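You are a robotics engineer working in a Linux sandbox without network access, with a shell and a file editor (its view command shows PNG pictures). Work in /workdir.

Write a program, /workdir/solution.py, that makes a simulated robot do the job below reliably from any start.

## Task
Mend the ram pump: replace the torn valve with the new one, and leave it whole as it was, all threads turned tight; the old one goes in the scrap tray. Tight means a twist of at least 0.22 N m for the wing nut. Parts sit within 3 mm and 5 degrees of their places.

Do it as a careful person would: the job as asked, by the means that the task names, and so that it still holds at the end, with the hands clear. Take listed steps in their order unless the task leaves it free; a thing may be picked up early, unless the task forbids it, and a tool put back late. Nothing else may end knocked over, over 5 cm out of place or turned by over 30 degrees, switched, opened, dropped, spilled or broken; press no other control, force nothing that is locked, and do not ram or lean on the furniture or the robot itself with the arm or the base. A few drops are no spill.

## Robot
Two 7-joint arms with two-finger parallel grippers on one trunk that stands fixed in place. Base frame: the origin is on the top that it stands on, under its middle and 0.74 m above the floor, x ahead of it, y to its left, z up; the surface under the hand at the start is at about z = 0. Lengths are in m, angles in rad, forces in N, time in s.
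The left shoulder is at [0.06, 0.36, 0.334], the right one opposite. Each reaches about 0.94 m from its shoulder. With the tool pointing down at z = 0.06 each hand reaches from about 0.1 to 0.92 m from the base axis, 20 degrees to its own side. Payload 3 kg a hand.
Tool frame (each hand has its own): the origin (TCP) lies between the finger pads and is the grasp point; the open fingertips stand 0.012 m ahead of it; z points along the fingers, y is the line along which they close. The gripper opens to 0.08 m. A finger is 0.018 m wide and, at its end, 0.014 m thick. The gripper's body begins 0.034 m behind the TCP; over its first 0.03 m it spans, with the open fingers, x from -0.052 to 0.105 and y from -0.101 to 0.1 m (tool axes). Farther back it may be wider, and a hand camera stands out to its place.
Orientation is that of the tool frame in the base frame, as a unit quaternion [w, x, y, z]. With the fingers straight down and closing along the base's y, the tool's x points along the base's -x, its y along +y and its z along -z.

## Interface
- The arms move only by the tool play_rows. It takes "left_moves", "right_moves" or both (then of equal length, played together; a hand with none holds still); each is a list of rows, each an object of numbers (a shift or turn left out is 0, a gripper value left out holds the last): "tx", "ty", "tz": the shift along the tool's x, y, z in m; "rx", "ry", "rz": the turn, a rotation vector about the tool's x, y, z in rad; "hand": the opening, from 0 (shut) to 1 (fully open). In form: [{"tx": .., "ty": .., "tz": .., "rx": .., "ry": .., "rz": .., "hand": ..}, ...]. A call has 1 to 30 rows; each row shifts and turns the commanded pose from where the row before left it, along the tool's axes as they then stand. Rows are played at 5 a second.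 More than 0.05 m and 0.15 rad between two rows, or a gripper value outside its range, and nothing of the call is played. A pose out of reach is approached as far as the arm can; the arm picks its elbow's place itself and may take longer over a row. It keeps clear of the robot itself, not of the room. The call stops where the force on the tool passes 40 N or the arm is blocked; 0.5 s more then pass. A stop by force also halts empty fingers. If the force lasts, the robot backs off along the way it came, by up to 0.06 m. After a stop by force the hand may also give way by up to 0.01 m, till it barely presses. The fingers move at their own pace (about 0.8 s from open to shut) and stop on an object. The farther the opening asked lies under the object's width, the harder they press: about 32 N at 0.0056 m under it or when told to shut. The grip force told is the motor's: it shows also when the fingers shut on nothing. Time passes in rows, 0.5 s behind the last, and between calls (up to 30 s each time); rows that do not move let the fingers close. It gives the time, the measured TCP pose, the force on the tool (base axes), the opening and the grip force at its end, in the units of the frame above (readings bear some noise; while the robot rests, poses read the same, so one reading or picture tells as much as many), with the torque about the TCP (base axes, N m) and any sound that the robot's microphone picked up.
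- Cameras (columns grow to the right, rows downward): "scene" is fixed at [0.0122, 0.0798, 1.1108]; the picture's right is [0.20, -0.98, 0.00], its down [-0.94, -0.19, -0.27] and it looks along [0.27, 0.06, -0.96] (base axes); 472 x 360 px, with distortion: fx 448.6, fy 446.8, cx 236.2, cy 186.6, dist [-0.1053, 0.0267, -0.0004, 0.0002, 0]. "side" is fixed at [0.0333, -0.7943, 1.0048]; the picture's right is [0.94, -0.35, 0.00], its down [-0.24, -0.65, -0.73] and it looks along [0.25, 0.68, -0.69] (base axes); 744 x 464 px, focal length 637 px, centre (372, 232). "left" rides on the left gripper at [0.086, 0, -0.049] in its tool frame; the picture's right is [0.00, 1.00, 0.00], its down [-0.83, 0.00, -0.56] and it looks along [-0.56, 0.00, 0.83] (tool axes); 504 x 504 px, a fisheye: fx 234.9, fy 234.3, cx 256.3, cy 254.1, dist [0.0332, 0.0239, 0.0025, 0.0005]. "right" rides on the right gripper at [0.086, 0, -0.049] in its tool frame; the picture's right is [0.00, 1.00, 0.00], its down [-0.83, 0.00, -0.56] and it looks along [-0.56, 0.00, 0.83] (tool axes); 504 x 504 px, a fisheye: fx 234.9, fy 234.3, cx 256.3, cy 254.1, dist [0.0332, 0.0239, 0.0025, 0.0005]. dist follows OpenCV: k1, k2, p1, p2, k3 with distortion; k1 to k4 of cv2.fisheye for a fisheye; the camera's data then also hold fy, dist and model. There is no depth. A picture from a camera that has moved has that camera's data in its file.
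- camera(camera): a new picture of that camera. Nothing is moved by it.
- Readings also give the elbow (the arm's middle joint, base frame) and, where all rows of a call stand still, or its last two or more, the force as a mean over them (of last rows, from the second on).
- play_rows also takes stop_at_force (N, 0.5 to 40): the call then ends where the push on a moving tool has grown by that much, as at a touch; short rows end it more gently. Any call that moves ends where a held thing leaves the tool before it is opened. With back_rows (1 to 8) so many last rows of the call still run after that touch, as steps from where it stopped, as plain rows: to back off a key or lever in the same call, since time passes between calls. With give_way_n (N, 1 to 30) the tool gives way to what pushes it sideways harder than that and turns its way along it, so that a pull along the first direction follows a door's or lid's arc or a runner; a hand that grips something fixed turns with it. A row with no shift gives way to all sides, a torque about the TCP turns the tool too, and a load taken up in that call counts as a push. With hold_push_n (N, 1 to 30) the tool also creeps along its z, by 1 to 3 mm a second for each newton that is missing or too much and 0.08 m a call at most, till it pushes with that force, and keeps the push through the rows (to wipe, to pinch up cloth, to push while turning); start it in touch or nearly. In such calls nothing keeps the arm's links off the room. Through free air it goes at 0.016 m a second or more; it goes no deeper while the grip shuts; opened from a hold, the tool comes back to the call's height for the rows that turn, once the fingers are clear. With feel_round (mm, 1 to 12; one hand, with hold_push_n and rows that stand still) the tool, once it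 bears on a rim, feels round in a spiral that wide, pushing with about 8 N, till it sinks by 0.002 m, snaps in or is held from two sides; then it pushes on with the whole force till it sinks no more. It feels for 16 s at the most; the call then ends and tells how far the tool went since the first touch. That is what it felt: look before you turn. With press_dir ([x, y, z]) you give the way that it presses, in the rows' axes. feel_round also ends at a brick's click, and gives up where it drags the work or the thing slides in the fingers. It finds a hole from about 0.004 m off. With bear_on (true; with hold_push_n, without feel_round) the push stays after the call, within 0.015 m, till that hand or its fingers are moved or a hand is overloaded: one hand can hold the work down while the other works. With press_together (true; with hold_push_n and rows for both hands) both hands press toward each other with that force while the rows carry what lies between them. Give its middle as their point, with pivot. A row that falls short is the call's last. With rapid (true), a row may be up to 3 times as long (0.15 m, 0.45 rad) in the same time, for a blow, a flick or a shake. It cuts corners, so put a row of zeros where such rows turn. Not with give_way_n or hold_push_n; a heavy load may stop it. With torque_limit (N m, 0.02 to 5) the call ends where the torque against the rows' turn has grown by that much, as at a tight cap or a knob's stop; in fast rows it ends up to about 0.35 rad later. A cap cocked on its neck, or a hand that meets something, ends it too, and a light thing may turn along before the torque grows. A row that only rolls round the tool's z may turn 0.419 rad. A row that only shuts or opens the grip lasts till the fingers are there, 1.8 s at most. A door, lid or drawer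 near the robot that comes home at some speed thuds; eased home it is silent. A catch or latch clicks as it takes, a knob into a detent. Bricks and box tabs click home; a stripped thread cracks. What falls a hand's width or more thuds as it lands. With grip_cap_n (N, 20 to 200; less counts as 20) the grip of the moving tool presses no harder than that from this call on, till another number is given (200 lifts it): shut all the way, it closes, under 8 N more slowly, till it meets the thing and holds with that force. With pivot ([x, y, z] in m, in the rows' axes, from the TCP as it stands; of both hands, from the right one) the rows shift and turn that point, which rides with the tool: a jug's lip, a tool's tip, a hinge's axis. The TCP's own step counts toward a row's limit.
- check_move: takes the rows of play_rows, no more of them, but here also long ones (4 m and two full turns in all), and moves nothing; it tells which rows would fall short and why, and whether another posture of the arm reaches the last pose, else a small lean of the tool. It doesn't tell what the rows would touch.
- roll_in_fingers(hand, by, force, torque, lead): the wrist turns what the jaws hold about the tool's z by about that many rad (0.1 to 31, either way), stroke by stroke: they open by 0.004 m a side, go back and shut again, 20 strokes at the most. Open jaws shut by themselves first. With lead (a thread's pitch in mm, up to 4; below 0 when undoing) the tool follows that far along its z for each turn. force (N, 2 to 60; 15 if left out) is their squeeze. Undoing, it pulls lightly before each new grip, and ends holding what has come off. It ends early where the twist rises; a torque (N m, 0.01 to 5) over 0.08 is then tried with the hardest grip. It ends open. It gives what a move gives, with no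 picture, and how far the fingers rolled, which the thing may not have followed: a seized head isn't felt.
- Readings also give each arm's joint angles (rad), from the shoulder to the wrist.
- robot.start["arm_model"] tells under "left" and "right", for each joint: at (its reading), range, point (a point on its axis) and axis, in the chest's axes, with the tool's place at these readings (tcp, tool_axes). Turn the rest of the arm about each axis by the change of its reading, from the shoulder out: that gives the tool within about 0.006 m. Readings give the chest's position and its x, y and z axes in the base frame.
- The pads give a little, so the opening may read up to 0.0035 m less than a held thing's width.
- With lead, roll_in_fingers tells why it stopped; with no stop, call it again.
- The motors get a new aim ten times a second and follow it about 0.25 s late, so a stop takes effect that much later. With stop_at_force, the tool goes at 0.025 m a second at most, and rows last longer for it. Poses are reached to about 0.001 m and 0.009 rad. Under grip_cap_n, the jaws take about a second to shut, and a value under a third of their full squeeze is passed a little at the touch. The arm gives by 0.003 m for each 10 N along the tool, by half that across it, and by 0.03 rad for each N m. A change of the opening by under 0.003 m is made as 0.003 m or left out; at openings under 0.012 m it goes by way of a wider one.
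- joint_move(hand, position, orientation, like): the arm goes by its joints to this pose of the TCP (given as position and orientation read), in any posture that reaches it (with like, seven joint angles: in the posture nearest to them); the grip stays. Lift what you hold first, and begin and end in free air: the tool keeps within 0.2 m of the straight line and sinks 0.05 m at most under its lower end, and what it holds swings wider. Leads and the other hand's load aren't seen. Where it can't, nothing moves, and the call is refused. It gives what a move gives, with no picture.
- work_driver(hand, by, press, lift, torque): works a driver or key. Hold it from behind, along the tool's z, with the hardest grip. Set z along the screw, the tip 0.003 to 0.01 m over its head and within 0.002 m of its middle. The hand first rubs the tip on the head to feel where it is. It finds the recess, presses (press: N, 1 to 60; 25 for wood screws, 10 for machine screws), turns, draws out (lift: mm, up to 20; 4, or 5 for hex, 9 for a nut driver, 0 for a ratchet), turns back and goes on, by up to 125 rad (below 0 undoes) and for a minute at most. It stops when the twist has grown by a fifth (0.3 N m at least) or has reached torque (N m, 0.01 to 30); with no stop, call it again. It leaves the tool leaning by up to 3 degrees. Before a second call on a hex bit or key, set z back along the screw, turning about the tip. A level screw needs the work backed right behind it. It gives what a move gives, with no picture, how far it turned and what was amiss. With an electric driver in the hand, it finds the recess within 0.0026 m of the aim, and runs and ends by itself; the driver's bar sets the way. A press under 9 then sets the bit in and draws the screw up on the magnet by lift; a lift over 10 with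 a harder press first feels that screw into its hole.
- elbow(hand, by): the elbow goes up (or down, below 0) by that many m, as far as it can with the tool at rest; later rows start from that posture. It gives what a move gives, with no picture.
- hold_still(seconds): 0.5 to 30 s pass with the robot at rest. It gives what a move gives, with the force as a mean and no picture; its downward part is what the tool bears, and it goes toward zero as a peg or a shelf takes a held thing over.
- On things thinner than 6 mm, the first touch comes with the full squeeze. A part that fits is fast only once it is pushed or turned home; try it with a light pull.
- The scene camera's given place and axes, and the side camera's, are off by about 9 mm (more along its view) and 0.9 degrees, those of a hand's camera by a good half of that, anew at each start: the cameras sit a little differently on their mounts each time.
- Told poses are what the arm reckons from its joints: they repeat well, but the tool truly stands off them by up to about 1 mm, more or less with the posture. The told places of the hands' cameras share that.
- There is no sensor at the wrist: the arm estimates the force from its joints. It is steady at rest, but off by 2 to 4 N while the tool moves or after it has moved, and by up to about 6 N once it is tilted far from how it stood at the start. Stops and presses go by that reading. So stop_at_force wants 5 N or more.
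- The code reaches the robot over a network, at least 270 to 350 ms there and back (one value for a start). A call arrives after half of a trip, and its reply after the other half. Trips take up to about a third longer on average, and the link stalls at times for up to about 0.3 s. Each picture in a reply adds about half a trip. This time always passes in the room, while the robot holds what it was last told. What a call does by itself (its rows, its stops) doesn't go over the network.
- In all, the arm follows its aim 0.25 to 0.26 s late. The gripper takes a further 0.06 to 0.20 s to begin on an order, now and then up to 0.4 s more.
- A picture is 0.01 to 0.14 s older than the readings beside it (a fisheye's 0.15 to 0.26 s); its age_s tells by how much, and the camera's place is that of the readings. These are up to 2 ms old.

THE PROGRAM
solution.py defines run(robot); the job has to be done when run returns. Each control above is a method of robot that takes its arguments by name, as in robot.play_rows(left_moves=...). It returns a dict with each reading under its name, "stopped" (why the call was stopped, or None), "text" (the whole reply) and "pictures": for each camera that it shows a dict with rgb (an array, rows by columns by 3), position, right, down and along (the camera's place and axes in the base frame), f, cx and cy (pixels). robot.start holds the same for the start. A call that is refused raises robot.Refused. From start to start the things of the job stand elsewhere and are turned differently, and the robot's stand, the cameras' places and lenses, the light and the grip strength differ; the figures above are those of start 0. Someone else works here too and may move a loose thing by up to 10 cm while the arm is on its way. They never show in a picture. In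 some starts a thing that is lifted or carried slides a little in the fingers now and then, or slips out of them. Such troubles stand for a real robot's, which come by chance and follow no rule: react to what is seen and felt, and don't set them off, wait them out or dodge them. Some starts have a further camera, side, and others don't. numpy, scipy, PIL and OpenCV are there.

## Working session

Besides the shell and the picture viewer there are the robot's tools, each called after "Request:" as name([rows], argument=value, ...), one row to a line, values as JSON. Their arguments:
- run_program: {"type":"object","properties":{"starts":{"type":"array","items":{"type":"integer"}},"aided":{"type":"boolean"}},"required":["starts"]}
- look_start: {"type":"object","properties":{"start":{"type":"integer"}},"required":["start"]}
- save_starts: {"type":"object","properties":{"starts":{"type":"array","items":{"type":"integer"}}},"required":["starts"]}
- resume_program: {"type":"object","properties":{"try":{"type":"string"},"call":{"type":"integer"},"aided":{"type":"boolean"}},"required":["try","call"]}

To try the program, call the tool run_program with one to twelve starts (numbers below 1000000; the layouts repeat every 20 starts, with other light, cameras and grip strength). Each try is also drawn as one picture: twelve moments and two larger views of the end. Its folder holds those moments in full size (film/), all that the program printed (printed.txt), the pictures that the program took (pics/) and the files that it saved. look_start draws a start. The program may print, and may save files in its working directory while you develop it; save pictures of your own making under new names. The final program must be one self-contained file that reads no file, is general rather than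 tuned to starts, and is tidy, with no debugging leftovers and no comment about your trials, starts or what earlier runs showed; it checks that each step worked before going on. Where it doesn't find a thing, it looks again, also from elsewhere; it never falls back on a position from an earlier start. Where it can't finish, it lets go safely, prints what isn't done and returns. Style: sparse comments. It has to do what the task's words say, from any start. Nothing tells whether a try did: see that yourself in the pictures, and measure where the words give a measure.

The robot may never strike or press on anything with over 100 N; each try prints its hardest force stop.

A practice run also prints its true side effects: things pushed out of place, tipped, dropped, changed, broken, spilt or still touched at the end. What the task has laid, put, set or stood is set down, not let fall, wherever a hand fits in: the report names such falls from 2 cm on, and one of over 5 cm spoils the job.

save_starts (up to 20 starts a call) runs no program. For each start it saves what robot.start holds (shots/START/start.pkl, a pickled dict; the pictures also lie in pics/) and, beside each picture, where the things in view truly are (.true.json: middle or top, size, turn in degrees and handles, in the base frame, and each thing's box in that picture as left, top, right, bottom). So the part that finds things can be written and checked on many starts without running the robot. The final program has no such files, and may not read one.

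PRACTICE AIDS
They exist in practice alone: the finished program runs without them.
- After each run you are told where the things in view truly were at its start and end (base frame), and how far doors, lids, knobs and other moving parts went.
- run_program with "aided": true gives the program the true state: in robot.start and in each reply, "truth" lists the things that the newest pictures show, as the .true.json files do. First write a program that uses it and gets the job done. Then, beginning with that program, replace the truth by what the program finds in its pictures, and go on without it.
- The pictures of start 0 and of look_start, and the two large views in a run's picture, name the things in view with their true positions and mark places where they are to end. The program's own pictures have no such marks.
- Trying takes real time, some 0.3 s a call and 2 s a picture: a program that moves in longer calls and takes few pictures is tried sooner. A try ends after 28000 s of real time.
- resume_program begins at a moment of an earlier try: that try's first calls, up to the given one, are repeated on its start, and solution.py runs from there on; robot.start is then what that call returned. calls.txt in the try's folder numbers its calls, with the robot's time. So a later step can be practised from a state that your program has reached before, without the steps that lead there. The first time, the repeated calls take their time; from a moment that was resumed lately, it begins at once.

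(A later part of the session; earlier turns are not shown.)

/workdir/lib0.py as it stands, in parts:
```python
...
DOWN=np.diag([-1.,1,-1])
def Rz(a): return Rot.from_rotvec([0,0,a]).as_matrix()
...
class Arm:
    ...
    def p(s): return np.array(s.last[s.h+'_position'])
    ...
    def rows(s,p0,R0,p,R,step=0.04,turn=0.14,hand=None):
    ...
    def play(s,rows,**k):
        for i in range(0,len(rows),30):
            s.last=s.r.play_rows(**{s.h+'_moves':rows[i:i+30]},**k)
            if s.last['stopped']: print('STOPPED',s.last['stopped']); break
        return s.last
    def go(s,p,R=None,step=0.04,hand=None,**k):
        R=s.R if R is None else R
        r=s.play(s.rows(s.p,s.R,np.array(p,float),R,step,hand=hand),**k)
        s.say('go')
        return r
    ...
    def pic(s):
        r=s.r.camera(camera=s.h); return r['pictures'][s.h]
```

View /workdir/m0.png

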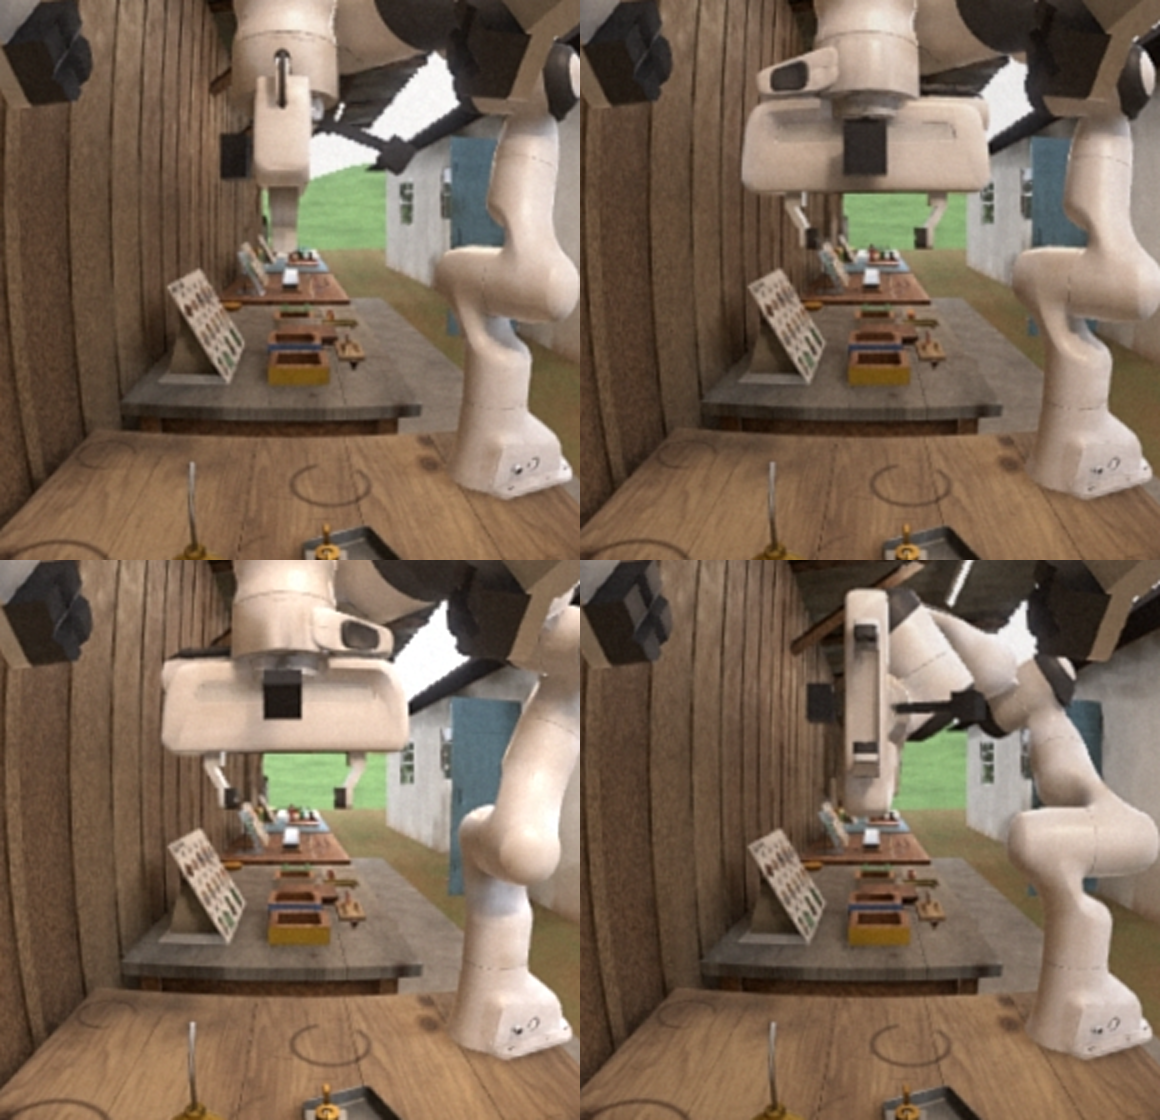

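```bash
cd /workdir; cat >> lib0.py <<'E'
    def short(s,t,name=None):
        l=s.last;h=s.h
        yaw=np.degrees(np.arctan2(-s.R[1,0],-s.R[0,0]))
        tr=[(x['name'],x['centre'],x['yaw'],x['tilt']) for x in l.get('truth',[]) if name and x['name'] in name and 'centre' in x]
        print(t,l['clock'],l[h+'_position'],'yaw %.1f'%yaw,'F',l[h+'_force'],'M',l[h+'_moment'],'w',l[h+'_width'],l[h+'_grip_force'],l['stopped'],tr, [k+str(l[k]) for k in l if 'sound' in k or 'heard' in k])
    def grip(s,w,n=1,**k):
        return s.play([dict(hand=w/0.08)]*n,**k)
    def mv(s,p,R=None,step=0.04,hand=None,**k):
        R=s.R if R is None else R
        return s.play(s.rows(s.p,s.R,np.array(p,float),R,step,hand=hand),**k)
E
cat lib0.py > solution.py; cat >> solution.py <<'E'
def run(robot):
    a=Arm(robot,'right'); b=Arm(robot,'left')
    b.go([0.35,0.55,0.45],DOWN)
    c=np.array([0.37,0.065,0])
    a.go(c+[0,0,0.26],DOWN)
    z=0.208
    a.mv(c+[0,0,z],DOWN,hand=0.7); a.mv(c+[0,0,z],DOWN); a.short('at')
    a.grip(0.0,grip_cap_n=30); a.short('grip','wing nut'); a.pic()
    for i in range(8):
        a.play([dict(rz=-0.04)]*2); a.short('t%d'%i,'wing nut')
    print(a.last['text'])
    a.mv(a.p,Rz(np.pi)@DOWN); a.short('turned','wing nut')
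    for i in range(6):
        a.grip(0.056)
        a.play([dict(rz=np.pi/8)]*8)
        a.mv(c+[0,0,z],DOWN)
        a.grip(0.0); a.short('grip')
        a.play([dict(rz=-np.pi/8)]*8); a.short('turned','wing nut')
    a.grip(0.056)
    a.play([dict(rz=np.pi/8)]*8)
    a.pic(); a.short('end','wing nut')
E
```

```text
(no output)
```

Request:
run_program(starts=[0], aided=true)

```text
start 0: the program ran to its end; ended at 82 s after 48 calls; force stops 0; side effects: none; picture: runs/004_start0/film.png
truly, at the start (base frame, m): new valve middle [0.263, 0.118, 0.011], turned -72.0 degrees; air dome middle [0.37, 0.12, 0.132], turned -90.0 degrees; yoke bar middle [0.37, 0.12, 0.187], turned -90.0 degrees; wing nut middle [0.37, 0.175, 0.202], turned -90.0 degrees; wing nut middle [0.37, 0.065, 0.202], turned -90.0 degrees; ram scrap top [0.316, -0.123, 0.004], turned -68.0 degrees; leaflet middle [0.551, 0.419, 0.133], turned -79.0 degrees; tin oiler middle [0.5, -0.08, 0.088], turned -86.0 degrees
truly, at the end (base frame, m): new valve middle [0.263, 0.118, 0.011], turned -72.0 degrees; air dome middle [0.37, 0.12, 0.132], turned -90.0 degrees; yoke bar middle [0.37, 0.12, 0.187], turned -90.0 degrees; wing nut middle [0.37, 0.175, 0.202], turned -90.0 degrees; wing nut middle [0.37, 0.065, 0.207], turned 91.0 degrees; ram scrap top [0.316, -0.123, 0.004], turned -68.0 degrees; tin oiler middle [0.5, -0.08, 0.088], turned -86.0 degrees; scrap tray middle [0.316, -0.123, 0.014], turned -68.0 degrees; leaflet middle [0.551, 0.419, 0.133], turned -79.0 degrees
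2.279, -0.066, 0.754, 0.346]
right_elbow: [0.1399, -0.274, 0.639]
right joints allow a turn about the tool's z of: [1.745, -4.014]
chest position: [0.0, 0.0, 0.3339]
chest axes: [[1.0, 0.0, 0.0], [0.0, 1.0, 0.0], [0.0, 0.0, 1.0]]
turned 22.1 [0.3689, 0.0648, 0.2087] yaw -179.9 F [-5.9, -1.3, 4.6] M [0.15, 0.06, -0.02] w 0.0393 32.5 None [('wing nut', [0.37, 0.175, 0.202], -90.0, 0), ('wing nut', [0.37, 0.065, 0.203], 90.0, 0)] []
grip 29.1 [0.3704, 0.065, 0.2083] yaw 0.5 F [0.3, -1.7, 0.8] M [0.14, 0.08, -0.14] w 0.039 31.9 None [] []
turned 31.5 [0.37, 0.0648, 0.2089] yaw -179.4 F [1.1, -1.7, 3.0] M [0.07, 0.18, -0.06] w 0.039 31.8 None [('wing nut', [0.37, 0.175, 0.202], -90.0, 0), ('wing nut', [0.37, 0.065, 0.204], -90.0, 0)] []
grip 37.4 [0.3706, 0.0647, 0.2079] yaw 0.5 F [0.8, -4.7, 0.3] M [0.25, 0.17, -0.18] w 0.0393 31.7 None [] []
turned 39.8 [0.3696, 0.0649, 0.2086] yaw -179.2 F [0.2, -3.3, 1.7] M [0.0, 0.33, 0.01] w 0.0393 32.0 None [('wing nut', [0.37, 0.175, 0.202], -90.0, 0), ('wing nut', [0.37, 0.065, 0.204], 90.0, 0)] []
grip 46.6 [0.3696, 0.0649, 0.2079] yaw 0.3 F [1.7, -5.2, 1.1] M [0.03, 0.17, -0.05] w 0.0393 32.1 None [] []
turned 49.1 [0.3707, 0.0647, 0.2084] yaw 180.0 F [3.1, -5.0, 4.1] M [0.2, 0.29, -0.02] w 0.0393 32.1 None [('wing nut', [0.37, 0.175, 0.202], -90.0, 0), ('wing nut', [0.37, 0.065, 0.205], -90.0, 0)] []
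grip 56.1 [0.3708, 0.0648, 0.2079] yaw 0.3 F [0.1, -0.9, 0.2] M [0.03, 0.02, 0.03] w 0.0393 32.3 None [] []
turned 58.7 [0.3694, 0.0646, 0.2086] yaw -179.5 F [-4.1, -2.6, 3.2] M [-0.26, -0.06, -0.04] w 0.0393 32.0 None [('wing nut', [0.37, 0.175, 0.202], -90.0, 0), ('wing nut', [0.37, 0.065, 0.206], 90.0, 0)] []
grip 65.5 [0.3706, 0.0647, 0.2079] yaw 0.3 F [0.7, -1.2, -0.1] M [0.05, 0.06, -0.05] w 0.0393 32.1 None [] []
turned 68.1 [0.3694, 0.0646, 0.2086] yaw -179.3 F [-2.3, -2.0, 3.4] M [-0.14, 0.04, 0.01] w 0.0393 32.1 None [('wing nut', [0.37, 0.175, 0.202], -90.0, 0), ('wing nut', [0.37, 0.065, 0.206], -90.0, 0)] []
grip 74.7 [0.3703, 0.065, 0.2076] yaw 0.2 F [1.2, -2.4, 0.0] M [0.06, 0.18, -0.05] w 0.0393 32.5 None [] []
turned 77.1 [0.3698, 0.0646, 0.208] yaw -179.5 F [-0.1, -0.8, -0.3] M [0.0, 0.1, -0.07] w 0.0393 31.6 None [('wing nut', [0.37, 0.175, 0.202], -90.0, 0), ('wing nut', [0.37, 0.065, 0.207], 91.0, 0)] []
end 81.0 [0.3699, 0.0646, 0.2079] yaw -0.1 F [1.0, -1.8, -0.3] M [0.15, 0.16, -0.02] w 0.0564 0.1 None [('wing nut', [0.37, 0.175, 0.202], -90.0, 0), ('wing nut', [0.37, 0.065, 0.207], 91.0, 0)] []
```

```bash
cd /workdir; cat $(ls -d runs/* | tail -1)/printed.txt | grep -v '^left\|^chest'
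```

```text
go 1.9 [0.3492, 0.55, 0.4497] [0.003, 0.002, 1.0, -0.001] F [0.1, -2.9, 0.7] M [0.36, -0.02, 0.05] w 0.0801 0.1 [-0.185, -0.716, -0.293, 2.395, -0.188, 1.442, -0.389]
go 3.9 [0.3699, 0.0647, 0.2598] [-0.001, 0.001, 1.0, -0.001] F [1.2, -2.6, -0.3] M [0.33, 0.05, 0.0] w 0.0801 0.1 [0.592, 0.024, 0.349, 2.238, -0.012, 0.883, 0.951]
at 6.1 [0.3713, 0.065, 0.2082] yaw -0.1 F [1.1, -1.8, 0.1] M [0.23, 0.12, 0.1] w 0.0561 0.0 None [] []
grip 7.3 [0.3712, 0.065, 0.2081] yaw 0.1 F [1.8, -1.9, 0.3] M [0.22, 0.15, 0.15] w 0.0393 32.1 None [('wing nut', [0.37, 0.175, 0.202], -90.0, 0), ('wing nut', [0.37, 0.065, 0.202], -90.0, 0)] []
t0 9.1 [0.3712, 0.0651, 0.2081] yaw 4.8 F [0.8, -0.2, -0.1] M [0.05, 0.11, -0.11] w 0.0393 32.3 None [('wing nut', [0.37, 0.175, 0.202], -90.0, 0), ('wing nut', [0.37, 0.065, 0.202], -86.0, 0)] []
t1 10.3 [0.3712, 0.0651, 0.2081] yaw 9.1 F [0.2, -1.9, 0.3] M [0.21, 0.03, -0.01] w 0.0393 31.7 None [('wing nut', [0.37, 0.175, 0.202], -90.0, 0), ('wing nut', [0.37, 0.065, 0.203], -81.0, 0)] []
t2 11.6 [0.3712, 0.0652, 0.2082] yaw 13.9 F [2.3, -1.5, 0.4] M [0.12, 0.15, -0.08] w 0.0393 32.6 None [('wing nut', [0.37, 0.175, 0.202], -90.0, 0), ('wing nut', [0.37, 0.065, 0.203], -77.0, 0)] []
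t3 12.8 [0.3711, 0.0653, 0.2082] yaw 18.3 F [2.2, -2.6, -0.5] M [0.21, 0.14, -0.06] w 0.0393 31.8 None [('wing nut', [0.37, 0.175, 0.202], -90.0, 0), ('wing nut', [0.37, 0.065, 0.203], -72.0, 0)] []
t4 14.0 [0.3711, 0.0654, 0.2082] yaw 23.3 F [1.8, -1.1, -0.7] M [0.12, 0.25, 0.04] w 0.0393 32.3 None [('wing nut', [0.37, 0.175, 0.202], -90.0, 0), ('wing nut', [0.37, 0.065, 0.203], -67.0, 0)] []
t5 15.2 [0.3711, 0.0655, 0.2082] yaw 27.5 F [1.0, 1.8, -0.5] M [0.13, 0.19, -0.01] w 0.0393 32.1 None [('wing nut', [0.37, 0.175, 0.202], -90.0, 0), ('wing nut', [0.37, 0.065, 0.203], -63.0, 0)] []
t6 16.5 [0.371, 0.0655, 0.2082] yaw 32.2 F [0.2, 2.5, -0.1] M [0.13, 0.06, -0.06] w 0.0393 32.1 None [('wing nut', [0.37, 0.175, 0.202], -90.0, 0), ('wing nut', [0.37, 0.065, 0.203], -58.0, 0)] []
t7 17.7 [0.371, 0.0653, 0.2083] yaw 36.8 F [-0.6, 1.5, -1.5] M [0.26, -0.04, -0.09] w 0.0393 32.2 None [('wing nut', [0.37, 0.175, 0.202], -90.0, 0), ('wing nut', [0.37, 0.065, 0.203], -54.0, 0)] []
clock: 17.7
right_position: [0.371, 0.0653, 0.2083]
right_orientation: [0.0, -0.316, 0.949, -0.001]
right_force: [-0.6, 1.5, -1.5]
right_moment: [0.26, -0.04, -0.09]
right_width: 0.0393
right_grip_force: 32.2
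right_joint angles: [0.552, 0.117, 0.389, 2.279, -0.066, 0.754, 0.346]
right_elbow: [0.1399, -0.274, 0.639]
right joints allow a turn about the tool's z of: [1.745, -4.014]
turned 22.1 [0.3689, 0.0648, 0.2087] yaw -179.9 F [-5.9, -1.3, 4.6] M [0.15, 0.06, -0.02] w 0.0393 32.5 None [('wing nut', [0.37, 0.175, 0.202], -90.0, 0), ('wing nut', [0.37, 0.065, 0.203], 90.0, 0)] []
grip 29.1 [0.3704, 0.065, 0.2083] yaw 0.5 F [0.3, -1.7, 0.8] M [0.14, 0.08, -0.14] w 0.039 31.9 None [] []
turned 31.5 [0.37, 0.0648, 0.2089] yaw -179.4 F [1.1, -1.7, 3.0] M [0.07, 0.18, -0.06] w 0.039 31.8 None [('wing nut', [0.37, 0.175, 0.202], -90.0, 0), ('wing nut', [0.37, 0.065, 0.204], -90.0, 0)] []
grip 37.4 [0.3706, 0.0647, 0.2079] yaw 0.5 F [0.8, -4.7, 0.3] M [0.25, 0.17, -0.18] w 0.0393 31.7 None [] []
turned 39.8 [0.3696, 0.0649, 0.2086] yaw -179.2 F [0.2, -3.3, 1.7] M [0.0, 0.33, 0.01] w 0.0393 32.0 None [('wing nut', [0.37, 0.175, 0.202], -90.0, 0), ('wing nut', [0.37, 0.065, 0.204], 90.0, 0)] []
grip 46.6 [0.3696, 0.0649, 0.2079] yaw 0.3 F [1.7, -5.2, 1.1] M [0.03, 0.17, -0.05] w 0.0393 32.1 None [] []
turned 49.1 [0.3707, 0.0647, 0.2084] yaw 180.0 F [3.1, -5.0, 4.1] M [0.2, 0.29, -0.02] w 0.0393 32.1 None [('wing nut', [0.37, 0.175, 0.202], -90.0, 0), ('wing nut', [0.37, 0.065, 0.205], -90.0, 0)] []
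grip 56.1 [0.3708, 0.0648, 0.2079] yaw 0.3 F [0.1, -0.9, 0.2] M [0.03, 0.02, 0.03] w 0.0393 32.3 None [] []
turned 58.7 [0.3694, 0.0646, 0.2086] yaw -179.5 F [-4.1, -2.6, 3.2] M [-0.26, -0.06, -0.04] w 0.0393 32.0 None [('wing nut', [0.37, 0.175, 0.202], -90.0, 0), ('wing nut', [0.37, 0.065, 0.206], 90.0, 0)] []
grip 65.5 [0.3706, 0.0647, 0.2079] yaw 0.3 F [0.7, -1.2, -0.1] M [0.05, 0.06, -0.05] w 0.0393 32.1 None [] []
turned 68.1 [0.3694, 0.0646, 0.2086] yaw -179.3 F [-2.3, -2.0, 3.4] M [-0.14, 0.04, 0.01] w 0.0393 32.1 None [('wing nut', [0.37, 0.175, 0.202], -90.0, 0), ('wing nut', [0.37, 0.065, 0.206], -90.0, 0)] []
grip 74.7 [0.3703, 0.065, 0.2076] yaw 0.2 F [1.2, -2.4, 0.0] M [0.06, 0.18, -0.05] w 0.0393 32.5 None [] []
turned 77.1 [0.3698, 0.0646, 0.208] yaw -179.5 F [-0.1, -0.8, -0.3] M [0.0, 0.1, -0.07] w 0.0393 31.6 None [('wing nut', [0.37, 0.175, 0.202], -90.0, 0), ('wing nut', [0.37, 0.065, 0.207], 91.0, 0)] []
end 81.0 [0.3699, 0.0646, 0.2079] yaw -0.1 F [1.0, -1.8, -0.3] M [0.15, 0.16, -0.02] w 0.0564 0.1 None [('wing nut', [0.37, 0.175, 0.202], -90.0, 0), ('wing nut', [0.37, 0.065, 0.207], 91.0, 0)] []
```

```bash
cd /workdir; cat >> lib0.py <<'E'
import builtins
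_f=open('log.txt','w')
def print(*a): builtins.print(*a,file=_f,flush=True)
E
cat lib0.py > solution.py; cat >> solution.py <<'E'
def run(robot):
    a=Arm(robot,'right'); b=Arm(robot,'left')
    c=np.array([0.37,0.065,0])
    z=0.2085+0.0044
    for i in range(16):
        a.mv(c+[0,0,z],DOWN)
        a.grip(0.0,grip_cap_n=30)
        a.play([dict(rz=-np.pi/8,tz=-0.000625/8)]*8); z+=0.000625; a.short('turned %d'%(i+8))
        z0=a.p[2]
        a.play([dict(tz=-0.001)]*3+[{}]*2); a.short('pull'); print([t['centre'] for t in a.last['truth'] if t['name']=='wing nut'])
        if a.p[2]-z0>0.0024 and a.last['right_force'][2]>-4: break
        a.play([dict(tz=0.0015)]*2)
        a.grip(0.056)
        a.play([dict(rz=np.pi/8)]*8)
    a.pic()
    a.play([dict(tz=-0.005)]*2); a.short('up','wing nut'); a.pic()
    a.play([dict(rz=np.pi/8)]*8); a.pic()
    a.play([dict(tz=-0.005)]*2); a.short('up','wing nut'); a.pic()
E
```

```text
(no output)
```

Request:
resume_program(try="004_start0", call=48, aided=true)

```text
start 0: the program ran to its end; ended at 158 s after 46 calls; force stops 0; side effects: ram nut2 is still touched; picture: runs/005_start0/film.png
truly, at the start (base frame, m): new valve middle [0.263, 0.118, 0.011], turned -72.0 degrees; air dome middle [0.37, 0.12, 0.132], turned -90.0 degrees; yoke bar middle [0.37, 0.12, 0.187], turned -90.0 degrees; wing nut middle [0.37, 0.175, 0.202], turned -90.0 degrees; wing nut middle [0.37, 0.065, 0.202], turned -90.0 degrees; ram scrap top [0.316, -0.123, 0.004], turned -68.0 degrees; leaflet middle [0.551, 0.419, 0.133], turned -79.0 degrees; tin oiler middle [0.5, -0.08, 0.088], turned -86.0 degrees
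truly, at the end (base frame, m): new valve middle [0.263, 0.118, 0.011], turned -72.0 degrees; air dome middle [0.37, 0.12, 0.132], turned -90.0 degrees; yoke bar middle [0.37, 0.12, 0.187], turned -90.0 degrees; wing nut middle [0.37, 0.175, 0.202], turned -90.0 degrees; wing nut middle [0.37, 0.065, 0.234], turned -87.0 degrees; ram scrap top [0.316, -0.123, 0.004], turned -68.0 degrees; tin oiler middle [0.5, -0.08, 0.088], turned -86.0 degrees; scrap tray middle [0.316, -0.123, 0.014], turned -68.0 degrees; leaflet middle [0.551, 0.419, 0.133], turned -79.0 degrees
```

```bash
cd /workdir; d=$(ls -d runs/* | tail -1); ls $d $d/pics; cat $d/log.txt || cat log.txt
```

```text
runs/005_start0:
calls.txt
film
film.png
log.txt
pics
printed.txt
solution.py

runs/005_start0/pics:
062_right.json
062_right.png
112_right.json
112_right.png
115_right.json
115_right.png
117_right.json
117_right.png
119_right.json
119_right.png
turned 8 86.8 [0.3706, 0.0648, 0.2134] yaw -179.9 F [0.9, -0.3, -1.6] M [0.06, 0.03, -0.11] w 0.0393 31.5 None [] []
pull 88.7 [0.3706, 0.0648, 0.2134] yaw -179.9 F [2.0, 1.8, -9.5] M [0.09, 0.02, -0.14] w 0.0393 32.1 None [] []
[[0.37, 0.175, 0.202], [0.37, 0.065, 0.207]]
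turned 9 98.6 [0.3699, 0.0647, 0.2137] yaw -179.5 F [0.6, -2.6, -0.7] M [0.28, 0.16, -0.03] w 0.0393 32.3 None [] []
pull 100.4 [0.3699, 0.0647, 0.2137] yaw -179.7 F [2.2, -0.5, -8.9] M [0.3, 0.12, -0.03] w 0.0393 32.0 None [] []
[[0.37, 0.175, 0.202], [0.37, 0.065, 0.208]]
turned 10 110.3 [0.3708, 0.0648, 0.2144] yaw -179.2 F [4.7, 0.2, -0.6] M [0.04, 0.06, -0.04] w 0.0393 32.4 None [] []
pull 112.2 [0.3708, 0.0648, 0.2144] yaw -179.2 F [6.6, 2.5, -7.9] M [0.02, 0.04, -0.08] w 0.0393 31.5 None [] []
[[0.37, 0.175, 0.202], [0.37, 0.065, 0.209]]
turned 11 122.8 [0.3702, 0.0646, 0.2161] yaw -179.5 F [0.9, -1.4, 0.4] M [0.08, 0.04, -0.01] w 0.0393 31.5 None [] []
pull 124.7 [0.3702, 0.0646, 0.2161] yaw -179.5 F [1.8, 0.1, -8.4] M [0.09, 0.03, 0.03] w 0.0393 31.6 None [] []
[[0.37, 0.175, 0.202], [0.37, 0.065, 0.209]]
turned 12 135.7 [0.3703, 0.0648, 0.2157] yaw -179.4 F [-0.3, -2.2, -1.8] M [0.25, -0.05, -0.03] w 0.0393 31.7 None [] []
pull 137.5 [0.3703, 0.0647, 0.2157] yaw -179.5 F [1.3, -0.2, -9.3] M [0.27, -0.11, -0.04] w 0.0393 31.7 None [] []
[[0.37, 0.175, 0.202], [0.37, 0.065, 0.21]]
turned 13 148.6 [0.37, 0.065, 0.2164] yaw -179.7 F [0.8, -1.2, -0.1] M [0.16, 0.14, 0.0] w 0.0393 32.2 None [] []
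pull 150.4 [0.3698, 0.0651, 0.2199] yaw -179.9 F [1.0, -1.1, -0.3] M [0.16, 0.1, -0.04] w 0.0393 31.9 None [] []
[[0.37, 0.175, 0.202], [0.37, 0.065, 0.214]]
up 152.2 [0.3707, 0.0652, 0.2301] yaw -179.9 F [0.8, -1.3, -1.0] M [0.13, 0.05, -0.07] w 0.0393 31.8 None [('wing nut', [0.37, 0.175, 0.202], -90.0, 0), ('wing nut', [0.371, 0.065, 0.224], 92.0, 0)] []
up 156.9 [0.3704, 0.0648, 0.24] yaw 0.3 F [1.4, -2.7, -0.8] M [0.17, 0.12, -0.07] w 0.0393 32.1 None [('wing nut', [0.37, 0.175, 0.202], -90.0, 0), ('wing nut', [0.37, 0.065, 0.234], -87.0, 0)] []
```

```bash
cd /workdir; cat > crop.py <<'E'
import sys,cv2,numpy as np
out=sys.argv[1]; cols=int(sys.argv[2]); sc=float(sys.argv[3]); x,y,w,h=map(int,sys.argv[4].split(',')); fs=sys.argv[5:]
ims=[]
for f in fs:
    i=cv2.imread(f)[y:y+h,x:x+w]; i=np.clip(i*1.3,0,255).astype(np.uint8); i=cv2.resize(i,None,fx=sc,fy=sc,interpolation=cv2.INTER_CUBIC if sc>1 else cv2.INTER_AREA)
    cv2.putText(i,f.split('/')[1][:14]+' '+f.split('/')[-1][:-4],(3,14),0,0.45,(0,255,255),1); ims.append(i)
H=max(i.shape[0] for i in ims); W=max(i.shape[1] for i in ims)
M=np.zeros((H*((len(ims)+cols-1)//cols),W*cols,3),np.uint8)
for k,i in enumerate(ims): M[k//cols*H:k//cols*H+i.shape[0],k%cols*W:k%cols*W+i.shape[1]]=i
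cv2.imwrite(out,M)
E
python3 crop.py m0.png 2 3 170,250,180,150 runs/005_start0/pics/11*right.png
```

```text
(no output)
```

View /workdir/m0.png

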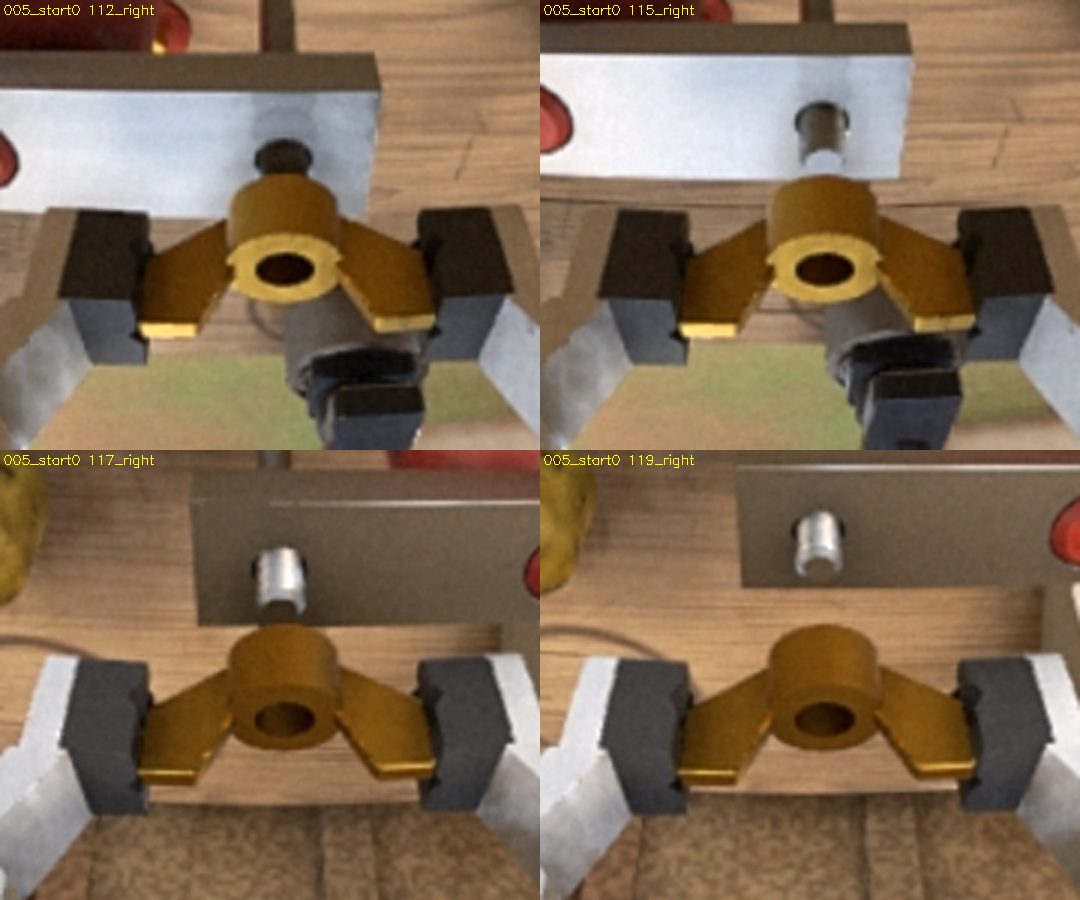

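```bash
cd /workdir; tail -3 runs/005_start0/calls.txt; cat lib0.py > solution.py; cat >> solution.py <<'E'
def run(robot):
    a=Arm(robot,'right'); b=Arm(robot,'left')
    c=np.array([0.37,0.065,0])
    a.mv(c+[0.0,0.001,0.224],Rz(np.pi-0.01)@DOWN);a.mv(c+[0.0,0.001,0.224],Rz(np.pi)@DOWN); a.short('above','wing nut')
    for i in range(10):
        a.play([dict(tz=0.001)]); a.short('down')
        print([t['centre'] for t in a.last['truth'] if t['name']=='wing nut'])
        if a.last['right_force'][2]>6: break
    a.play([{}]*3); a.short('still')
    a.play([{}]*3); a.short('still')
    for i in range(16):
        a.play([dict(rz=np.pi/8,tz=0.000625/8)]*8,torque_limit=0.3); a.short('turned %d'%i)
        print([(t['centre'],t['yaw'],t['tilt']) for t in a.last['truth'] if t['name']=='wing nut'][1])
        if a.last['stopped']: break
        z=a.p[2]
        if i<2:
            a.play([dict(tz=-0.001)]*4+[{}]*2); a.short('pull'); a.play([dict(tz=0.001)]*4); a.short('back')
        a.grip(0.056)
        a.play([dict(rz=-np.pi/8)]*8)
        a.mv(c+[0,0,z],Rz(np.pi)@DOWN)
        a.grip(0.0,grip_cap_n=30)
    print(a.last['text'])
    a.grip(0.0,grip_cap_n=200)
    for i in range(30):
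        a.play([dict(rz=0.03)]*2+[{}]*2); a.short('t%d'%i)
        print([(t['centre'],t['yaw'],t['tilt']) for t in a.last['truth'] if t['name']=='wing nut'][1], [l for l in a.last['text'].split('\n') if not l.startswith(('left','right','chest','clock'))])
    a.grip(0.056)
E
```

```text
92 155.6 s camera
93 156.9 s play_rows
94 157.2 s camera
```

Request:
resume_program(try="005_start0", call=94, aided=true)

```text
start 0: the program ran to its end; ended at 347 s after 110 calls; force stops 0; side effects: none; picture: runs/006_start0/film.png
truly, at the start (base frame, m): new valve middle [0.263, 0.118, 0.011], turned -72.0 degrees; air dome middle [0.37, 0.12, 0.132], turned -90.0 degrees; yoke bar middle [0.37, 0.12, 0.187], turned -90.0 degrees; wing nut middle [0.37, 0.175, 0.202], turned -90.0 degrees; wing nut middle [0.37, 0.065, 0.202], turned -90.0 degrees; ram scrap top [0.316, -0.123, 0.004], turned -68.0 degrees; leaflet middle [0.551, 0.419, 0.133], turned -79.0 degrees; tin oiler middle [0.5, -0.08, 0.088], turned -86.0 degrees
truly, at the end (base frame, m): new valve middle [0.263, 0.118, 0.011], turned -72.0 degrees; air dome middle [0.37, 0.12, 0.132], turned -90.0 degrees; yoke bar middle [0.37, 0.12, 0.187], turned -90.0 degrees; wing nut middle [0.37, 0.175, 0.202], turned -90.0 degrees; wing nut middle [0.37, 0.065, 0.202], turned 61.0 degrees; ram scrap top [0.316, -0.123, 0.004], turned -68.0 degrees; tin oiler middle [0.5, -0.08, 0.088], turned -86.0 degrees; scrap tray middle [0.316, -0.123, 0.014], turned -68.0 degrees; leaflet middle [0.551, 0.419, 0.133], turned -79.0 degrees
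```

```bash
cd /workdir; d=$(ls -d runs/* | tail -1); cat $d/log.txt | grep -v '^left\|^chest' | sed 's/None \[\] \[\]//'
```

```text
above 163.9 [0.3701, 0.0656, 0.2245] yaw -179.7 F [0.6, -2.0, -0.6] M [0.15, 0.0, -0.07] w 0.0393 32.7 None [('wing nut', [0.37, 0.175, 0.202], -90.0, 0), ('wing nut', [0.37, 0.066, 0.216], 91.0, 0)] []
down 165.0 [0.3702, 0.0657, 0.2233] yaw -179.8 F [0.2, -1.9, -0.8] M [0.14, 0.0, -0.07] w 0.0393 31.7 
[[0.37, 0.175, 0.202], [0.37, 0.066, 0.215]]
down 166.0 [0.3701, 0.0659, 0.222] yaw -179.8 F [0.0, -1.4, 0.2] M [0.1, 0.01, -0.09] w 0.0393 31.5 
[[0.37, 0.175, 0.202], [0.37, 0.066, 0.214]]
down 167.0 [0.3701, 0.0656, 0.2209] yaw -179.8 F [0.5, -2.4, 0.0] M [0.19, 0.05, -0.05] w 0.0393 32.1 
[[0.37, 0.175, 0.202], [0.37, 0.066, 0.213]]
down 168.1 [0.3702, 0.0653, 0.2199] yaw -179.8 F [1.7, -4.3, 0.2] M [0.12, 0.11, -0.04] w 0.0393 31.1 
[[0.37, 0.175, 0.202], [0.37, 0.065, 0.211]]
down 169.1 [0.3698, 0.0647, 0.2185] yaw -179.8 F [-0.3, -7.7, -0.1] M [0.18, -0.01, -0.02] w 0.0393 32.2 
[[0.37, 0.175, 0.202], [0.37, 0.065, 0.21]]
down 170.2 [0.3698, 0.0647, 0.2185] yaw -179.8 F [0.3, -6.8, 0.8] M [0.18, 0.01, -0.03] w 0.0393 31.9 
[[0.37, 0.175, 0.202], [0.37, 0.065, 0.21]]
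down 171.2 [0.3698, 0.0647, 0.2185] yaw -179.8 F [-0.2, -7.4, 3.1] M [0.16, 0.02, -0.04] w 0.0393 32.1 
[[0.37, 0.175, 0.202], [0.37, 0.065, 0.21]]
down 172.2 [0.3698, 0.0647, 0.2185] yaw -179.8 F [-0.9, -8.2, 5.5] M [0.12, 0.05, -0.04] w 0.0393 32.3 
[[0.37, 0.175, 0.202], [0.37, 0.065, 0.21]]
down 173.3 [0.3698, 0.0647, 0.2185] yaw -179.8 F [-1.3, -9.2, 7.9] M [0.15, 0.06, -0.03] w 0.0393 32.1 
[[0.37, 0.175, 0.202], [0.37, 0.065, 0.21]]
still 174.7 [0.3698, 0.0647, 0.2185] yaw -179.8 F [-1.4, -9.1, 8.0] M [0.13, 0.06, -0.02] w 0.0393 32.2 
still 176.1 [0.3698, 0.0647, 0.2185] yaw -179.8 F [-1.4, -9.1, 7.9] M [0.13, 0.05, -0.02] w 0.0393 32.5 
turned 0 179.3 [0.3704, 0.0648, 0.2179] yaw 0.2 F [-0.7, -6.3, 7.0] M [0.06, 0.11, 0.04] w 0.0393 31.9 
([0.37, 0.065, 0.209], -88.0, 0)
pull 181.4 [0.3705, 0.0648, 0.2179] yaw 0.2 F [0.5, -5.2, 1.0] M [0.11, 0.06, 0.03] w 0.0393 32.2 
back 183.0 [0.3705, 0.0648, 0.2179] yaw 0.2 F [-1.2, -7.4, 7.7] M [0.08, 0.11, 0.03] w 0.0393 32.5 
turned 1 192.5 [0.37, 0.0647, 0.218] yaw -0.8 F [0.4, -1.9, 3.1] M [0.05, 0.17, -0.1] w 0.0393 32.4 
([0.37, 0.065, 0.209], 92.0, 0)
pull 194.5 [0.37, 0.0647, 0.218] yaw -0.6 F [2.6, 1.0, -7.1] M [0.09, 0.13, -0.1] w 0.0393 32.4 
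back 196.1 [0.37, 0.0647, 0.218] yaw -0.5 F [0.2, -2.3, 1.6] M [0.05, 0.18, -0.12] w 0.0393 32.2 
turned 2 205.3 [0.3703, 0.0646, 0.2176] yaw -0.5 F [3.7, 0.0, -0.1] M [0.07, 0.18, -0.01] w 0.0393 31.6 
([0.37, 0.065, 0.208], -88.0, 0)
turned 3 214.0 [0.3704, 0.065, 0.217] yaw -0.5 F [3.7, -2.3, -0.4] M [-0.21, -0.01, -0.05] w 0.0393 32.5 
([0.37, 0.065, 0.207], 92.0, 0)
turned 4 223.0 [0.37, 0.0647, 0.216] yaw -0.5 F [-0.3, 0.1, -0.1] M [-0.01, 0.06, 0.0] w 0.0393 32.4 
([0.37, 0.065, 0.207], -88.0, 0)
turned 5 232.1 [0.3711, 0.0648, 0.2153] yaw -0.7 F [3.2, -0.8, 1.8] M [0.09, 0.09, -0.14] w 0.0393 31.4 
([0.37, 0.065, 0.206], 92.0, 0)
turned 6 241.1 [0.3701, 0.0648, 0.215] yaw -0.5 F [1.0, -3.2, 1.1] M [0.23, 0.09, -0.06] w 0.0393 32.1 
([0.37, 0.065, 0.206], -89.0, 0)
turned 7 250.2 [0.3703, 0.0649, 0.2144] yaw -0.1 F [2.2, -7.4, -0.5] M [0.38, 0.23, 0.0] w 0.0393 32.2 
([0.37, 0.065, 0.205], 91.0, 0)
turned 8 259.8 [0.3703, 0.0649, 0.2139] yaw -0.8 F [4.2, -4.0, -0.2] M [0.07, 0.05, -0.04] w 0.0393 32.0 
([0.37, 0.065, 0.204], -89.0, 0)
turned 9 268.8 [0.3704, 0.0649, 0.2132] yaw -0.7 F [3.6, -0.8, -0.7] M [0.29, 0.02, -0.13] w 0.0393 31.8 
([0.37, 0.065, 0.204], 91.0, 0)
turned 10 278.1 [0.3712, 0.0647, 0.2127] yaw -0.8 F [7.0, -2.2, -0.3] M [0.02, -0.01, 0.01] w 0.0393 32.2 
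([0.37, 0.065, 0.203], -90.0, 0)
turned 11 286.9 [0.3701, 0.0648, 0.2121] yaw -0.5 F [2.2, -6.1, 1.5] M [0.05, 0.03, 0.0] w 0.0393 31.8 
([0.37, 0.065, 0.202], 90.0, 0)
STOPPED stopped in row 3 (right hand): the torque grew by the amount asked; the commanded pose is now the measured one
turned 12 295.7 [0.3703, 0.0647, 0.2118] yaw 148.1 F [-2.9, -3.6, 1.9] M [0.31, -0.08, -0.19] w 0.0393 31.9 stopped in row 3 (right hand): the torque grew by the amount asked; the commanded pose is now the measured one [] []
([0.37, 0.065, 0.202], 58.0, 0)
clock: 295.7
right_position: [0.3703, 0.0647, 0.2118]
right_orientation: [0.0, 0.961, -0.275, -0.003]
right_force: [-2.9, -3.6, 1.9]
right_moment: [0.31, -0.08, -0.19]
right_width: 0.0393
right_grip_force: 31.9
right_joint angles: [0.368, 0.12, 0.572, 2.279, -0.086, 0.766, -1.587]
right_elbow: [0.1431, -0.2798, 0.6391]
right joints allow a turn about the tool's z of: [3.665, -2.094]
stopped in row 3 (right hand): the torque grew by the amount asked; the commanded pose is now the measured one
t0 298.4 [0.3701, 0.0648, 0.2117] yaw 145.2 F [0.1, -3.2, 2.4] M [-0.05, 0.13, 0.23] w 0.0393 32.3 
([0.37, 0.065, 0.202], 57.0, 0) []
t1 299.9 [0.3699, 0.0649, 0.2117] yaw 141.8 F [-2.6, -4.6, 3.4] M [0.33, 0.02, 0.32] w 0.0393 32.2 
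([0.37, 0.065, 0.202], 55.0, 0) []
t2 301.6 [0.3697, 0.0651, 0.2116] yaw 138.3 F [0.0, -3.6, 1.7] M [0.09, 0.23, 0.31] w 0.0393 32.0 
([0.37, 0.065, 0.202], 53.0, 0) []
t3 303.3 [0.37, 0.0648, 0.2116] yaw 134.8 F [-0.5, -4.2, 2.2] M [0.13, 0.14, 0.13] w 0.039 32.3 
([0.37, 0.065, 0.202], 52.0, 0) []
t4 304.9 [0.3701, 0.0646, 0.2116] yaw 131.2 F [2.1, 1.2, -0.9] M [-0.09, 0.1, 0.09] w 0.039 32.1 
([0.37, 0.065, 0.202], 52.0, 0) []
t5 306.6 [0.3702, 0.0645, 0.2116] yaw 127.5 F [1.4, -1.5, 0.0] M [0.04, 0.2, -0.07] w 0.0387 31.8 
([0.37, 0.065, 0.202], 52.0, 0) []
t6 308.2 [0.3702, 0.0644, 0.2116] yaw 124.1 F [-0.5, -4.0, 1.1] M [0.33, -0.04, -0.06] w 0.0381 32.0 
([0.37, 0.065, 0.202], 52.0, 0) []
t7 309.9 [0.3703, 0.0644, 0.2115] yaw 120.3 F [-1.5, -5.1, 1.7] M [0.41, -0.05, -0.12] w 0.0375 32.1 
([0.37, 0.065, 0.202], 52.0, 0) []
t8 311.7 [0.3701, 0.0646, 0.2114] yaw 117.1 F [1.5, 0.5, -1.2] M [-0.04, 0.26, -0.27] w 0.0369 31.3 
([0.37, 0.065, 0.202], 52.0, 0) []
t9 313.3 [0.3701, 0.0647, 0.2114] yaw 113.4 F [1.6, -0.9, -0.5] M [0.52, 0.01, -0.27] w 0.0357 32.0 
([0.37, 0.065, 0.202], 53.0, 0) []
t10 314.9 [0.3701, 0.0644, 0.2114] yaw 110.4 F [-1.3, -5.9, -0.5] M [0.4, -0.06, -0.09] w 0.0153 32.1 
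([0.37, 0.065, 0.202], 79.0, 0) []
t11 316.5 [0.3702, 0.0643, 0.2114] yaw 106.9 F [-0.2, -1.6, -1.0] M [0.31, -0.04, -0.08] w 0.015 33.1 
([0.37, 0.065, 0.202], 79.0, 0) []
t12 318.2 [0.3703, 0.0642, 0.2113] yaw 103.6 F [-0.1, -1.9, -0.2] M [0.01, 0.05, -0.01] w 0.0147 32.0 
([0.37, 0.065, 0.202], 79.0, 0) []
t13 319.8 [0.3703, 0.0645, 0.2113] yaw 100.1 F [-0.4, -0.3, -0.4] M [0.14, -0.07, 0.1] w 0.0147 32.4 
([0.37, 0.065, 0.202], 78.0, 0) []
t14 321.4 [0.3703, 0.0645, 0.2113] yaw 96.6 F [0.7, -1.8, -0.8] M [0.26, 0.01, 0.1] w 0.0147 31.2 
([0.37, 0.065, 0.202], 75.0, 0) []
t15 323.0 [0.3702, 0.0645, 0.2113] yaw 93.4 F [1.3, -0.9, -0.3] M [0.04, 0.03, 0.12] w 0.0147 31.5 
([0.37, 0.065, 0.202], 72.0, 0) []
t16 324.6 [0.3702, 0.0646, 0.2113] yaw 89.8 F [2.4, -1.0, -1.0] M [0.09, 0.26, 0.05] w 0.0147 31.8 
([0.37, 0.065, 0.202], 70.0, 0) []
t17 326.3 [0.3702, 0.0647, 0.2113] yaw 86.6 F [0.9, 0.5, -0.8] M [-0.08, 0.03, 0.11] w 0.015 32.3 
([0.37, 0.065, 0.202], 67.0, 0) []
t18 327.9 [0.3701, 0.0648, 0.2115] yaw 83.1 F [2.0, -0.2, -0.3] M [-0.01, 0.33, 0.23] w 0.015 32.4 
([0.37, 0.065, 0.202], 65.0, 0) []
t19 329.5 [0.3701, 0.0649, 0.2115] yaw 79.7 F [1.1, -1.5, -0.9] M [0.09, 0.11, 0.32] w 0.015 32.1 
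([0.37, 0.065, 0.202], 63.0, 0) []
t20 331.1 [0.37, 0.0648, 0.2115] yaw 76.4 F [1.3, -1.5, 0.6] M [-0.02, 0.13, 0.15] w 0.0153 32.1 
([0.37, 0.065, 0.202], 62.0, 0) []
t21 332.7 [0.3701, 0.0649, 0.2115] yaw 72.8 F [1.3, -1.8, -0.5] M [0.12, 0.22, 0.07] w 0.0153 32.2 
([0.37, 0.065, 0.202], 62.0, 0) []
t22 334.3 [0.3701, 0.0649, 0.2115] yaw 69.4 F [0.8, -1.4, 0.0] M [0.05, 0.22, 0.18] w 0.0156 31.7 
([0.37, 0.065, 0.202], 62.0, 0) []
t23 336.0 [0.3701, 0.065, 0.2115] yaw 65.9 F [0.5, -1.9, 0.7] M [0.14, 0.03, 0.05] w 0.0156 32.4 
([0.37, 0.065, 0.202], 62.0, 0) []
t24 337.6 [0.3702, 0.065, 0.2115] yaw 62.3 F [0.6, -1.6, 0.1] M [0.13, 0.01, 0.1] w 0.0156 32.2 
([0.37, 0.065, 0.202], 61.0, 0) []
t25 339.4 [0.3701, 0.065, 0.2115] yaw 59.1 F [0.6, -1.0, -0.7] M [-0.03, 0.01, 0.06] w 0.0156 32.0 
([0.37, 0.065, 0.202], 61.0, 0) []
t26 341.0 [0.3702, 0.065, 0.2115] yaw 55.4 F [-0.4, -1.7, -0.2] M [0.11, 0.08, 0.0] w 0.0156 31.5 
([0.37, 0.065, 0.202], 61.0, 0) []
t27 342.6 [0.3702, 0.0649, 0.2115] yaw 51.8 F [0.4, -0.5, -1.2] M [0.07, 0.06, -0.1] w 0.0156 32.1 
([0.37, 0.065, 0.202], 61.0, 0) []
t28 344.2 [0.3702, 0.0649, 0.2114] yaw 48.3 F [0.2, -2.0, -0.2] M [0.31, 0.17, -0.02] w 0.0153 31.7 
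([0.37, 0.065, 0.202], 61.0, 0) []
t29 345.9 [0.3701, 0.0648, 0.2114] yaw 44.9 F [0.6, -1.5, -1.2] M [0.14, 0.11, 0.07] w 0.015 32.3 
([0.37, 0.065, 0.202], 61.0, 0) []
```

```bash
cd /workdir; tail -1 runs/006_start0/calls.txt; cat >> lib0.py <<'E'
def nut(a,k=1): return [(t['centre'][2],t['yaw'],t['tilt']) for t in a.last['truth'] if t['name']=='wing nut'][k]
def extra(a): return [l for l in a.last['text'].split('\n') if not l.startswith(('left','right','chest','clock'))]
def yaw(a): return round(float(np.degrees(np.arctan2(-a.R[1,0],-a.R[0,0]))),1)
E
cat lib0.py > solution.py; cat >> solution.py <<'E'
def run(robot):
    a=Arm(robot,'right'); b=Arm(robot,'left')
    c=np.array([0.37,0.065,0])
    a.mv(c+[0,0,0.209],Rz(np.radians(61))@DOWN)
    a.grip(0.025)
    a.mv(c+[0,0,0.209],Rz(np.radians(22))@DOWN)
    for i in range(36):
        a.play([dict(rz=0.035)]*1+[{}]*2); l=a.last
        print(yaw(a),l['right_force'],l['right_moment'][2],l['right_width'],l['right_grip_force'],nut(a),extra(a))
    a.grip(0.056)
E
```

```text
204 347.3 s play_rows
```

Request:
resume_program(try="006_start0", call=204, aided=true)

```text
start 0: the program ran to its end; ended at 407 s after 40 calls; force stops 0; side effects: none; picture: runs/007_start0/film.png
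truly, at the start (base frame, m): new valve middle [0.263, 0.118, 0.011], turned -72.0 degrees; air dome middle [0.37, 0.12, 0.132], turned -90.0 degrees; yoke bar middle [0.37, 0.12, 0.187], turned -90.0 degrees; wing nut middle [0.37, 0.175, 0.202], turned -90.0 degrees; wing nut middle [0.37, 0.065, 0.202], turned -90.0 degrees; ram scrap top [0.316, -0.123, 0.004], turned -68.0 degrees; leaflet middle [0.551, 0.419, 0.133], turned -79.0 degrees; tin oiler middle [0.5, -0.08, 0.088], turned -86.0 degrees
truly, at the end (base frame, m): new valve middle [0.263, 0.118, 0.011], turned -72.0 degrees; air dome middle [0.37, 0.12, 0.132], turned -90.0 degrees; yoke bar middle [0.37, 0.12, 0.187], turned -90.0 degrees; wing nut middle [0.37, 0.175, 0.203], turned -90.0 degrees; wing nut middle [0.37, 0.065, 0.202], turned -1.0 degrees; ram scrap top [0.316, -0.123, 0.004], turned -68.0 degrees; tin oiler middle [0.5, -0.08, 0.088], turned -86.0 degrees; scrap tray middle [0.316, -0.123, 0.014], turned -68.0 degrees; leaflet middle [0.551, 0.419, 0.133], turned -79.0 degrees
```

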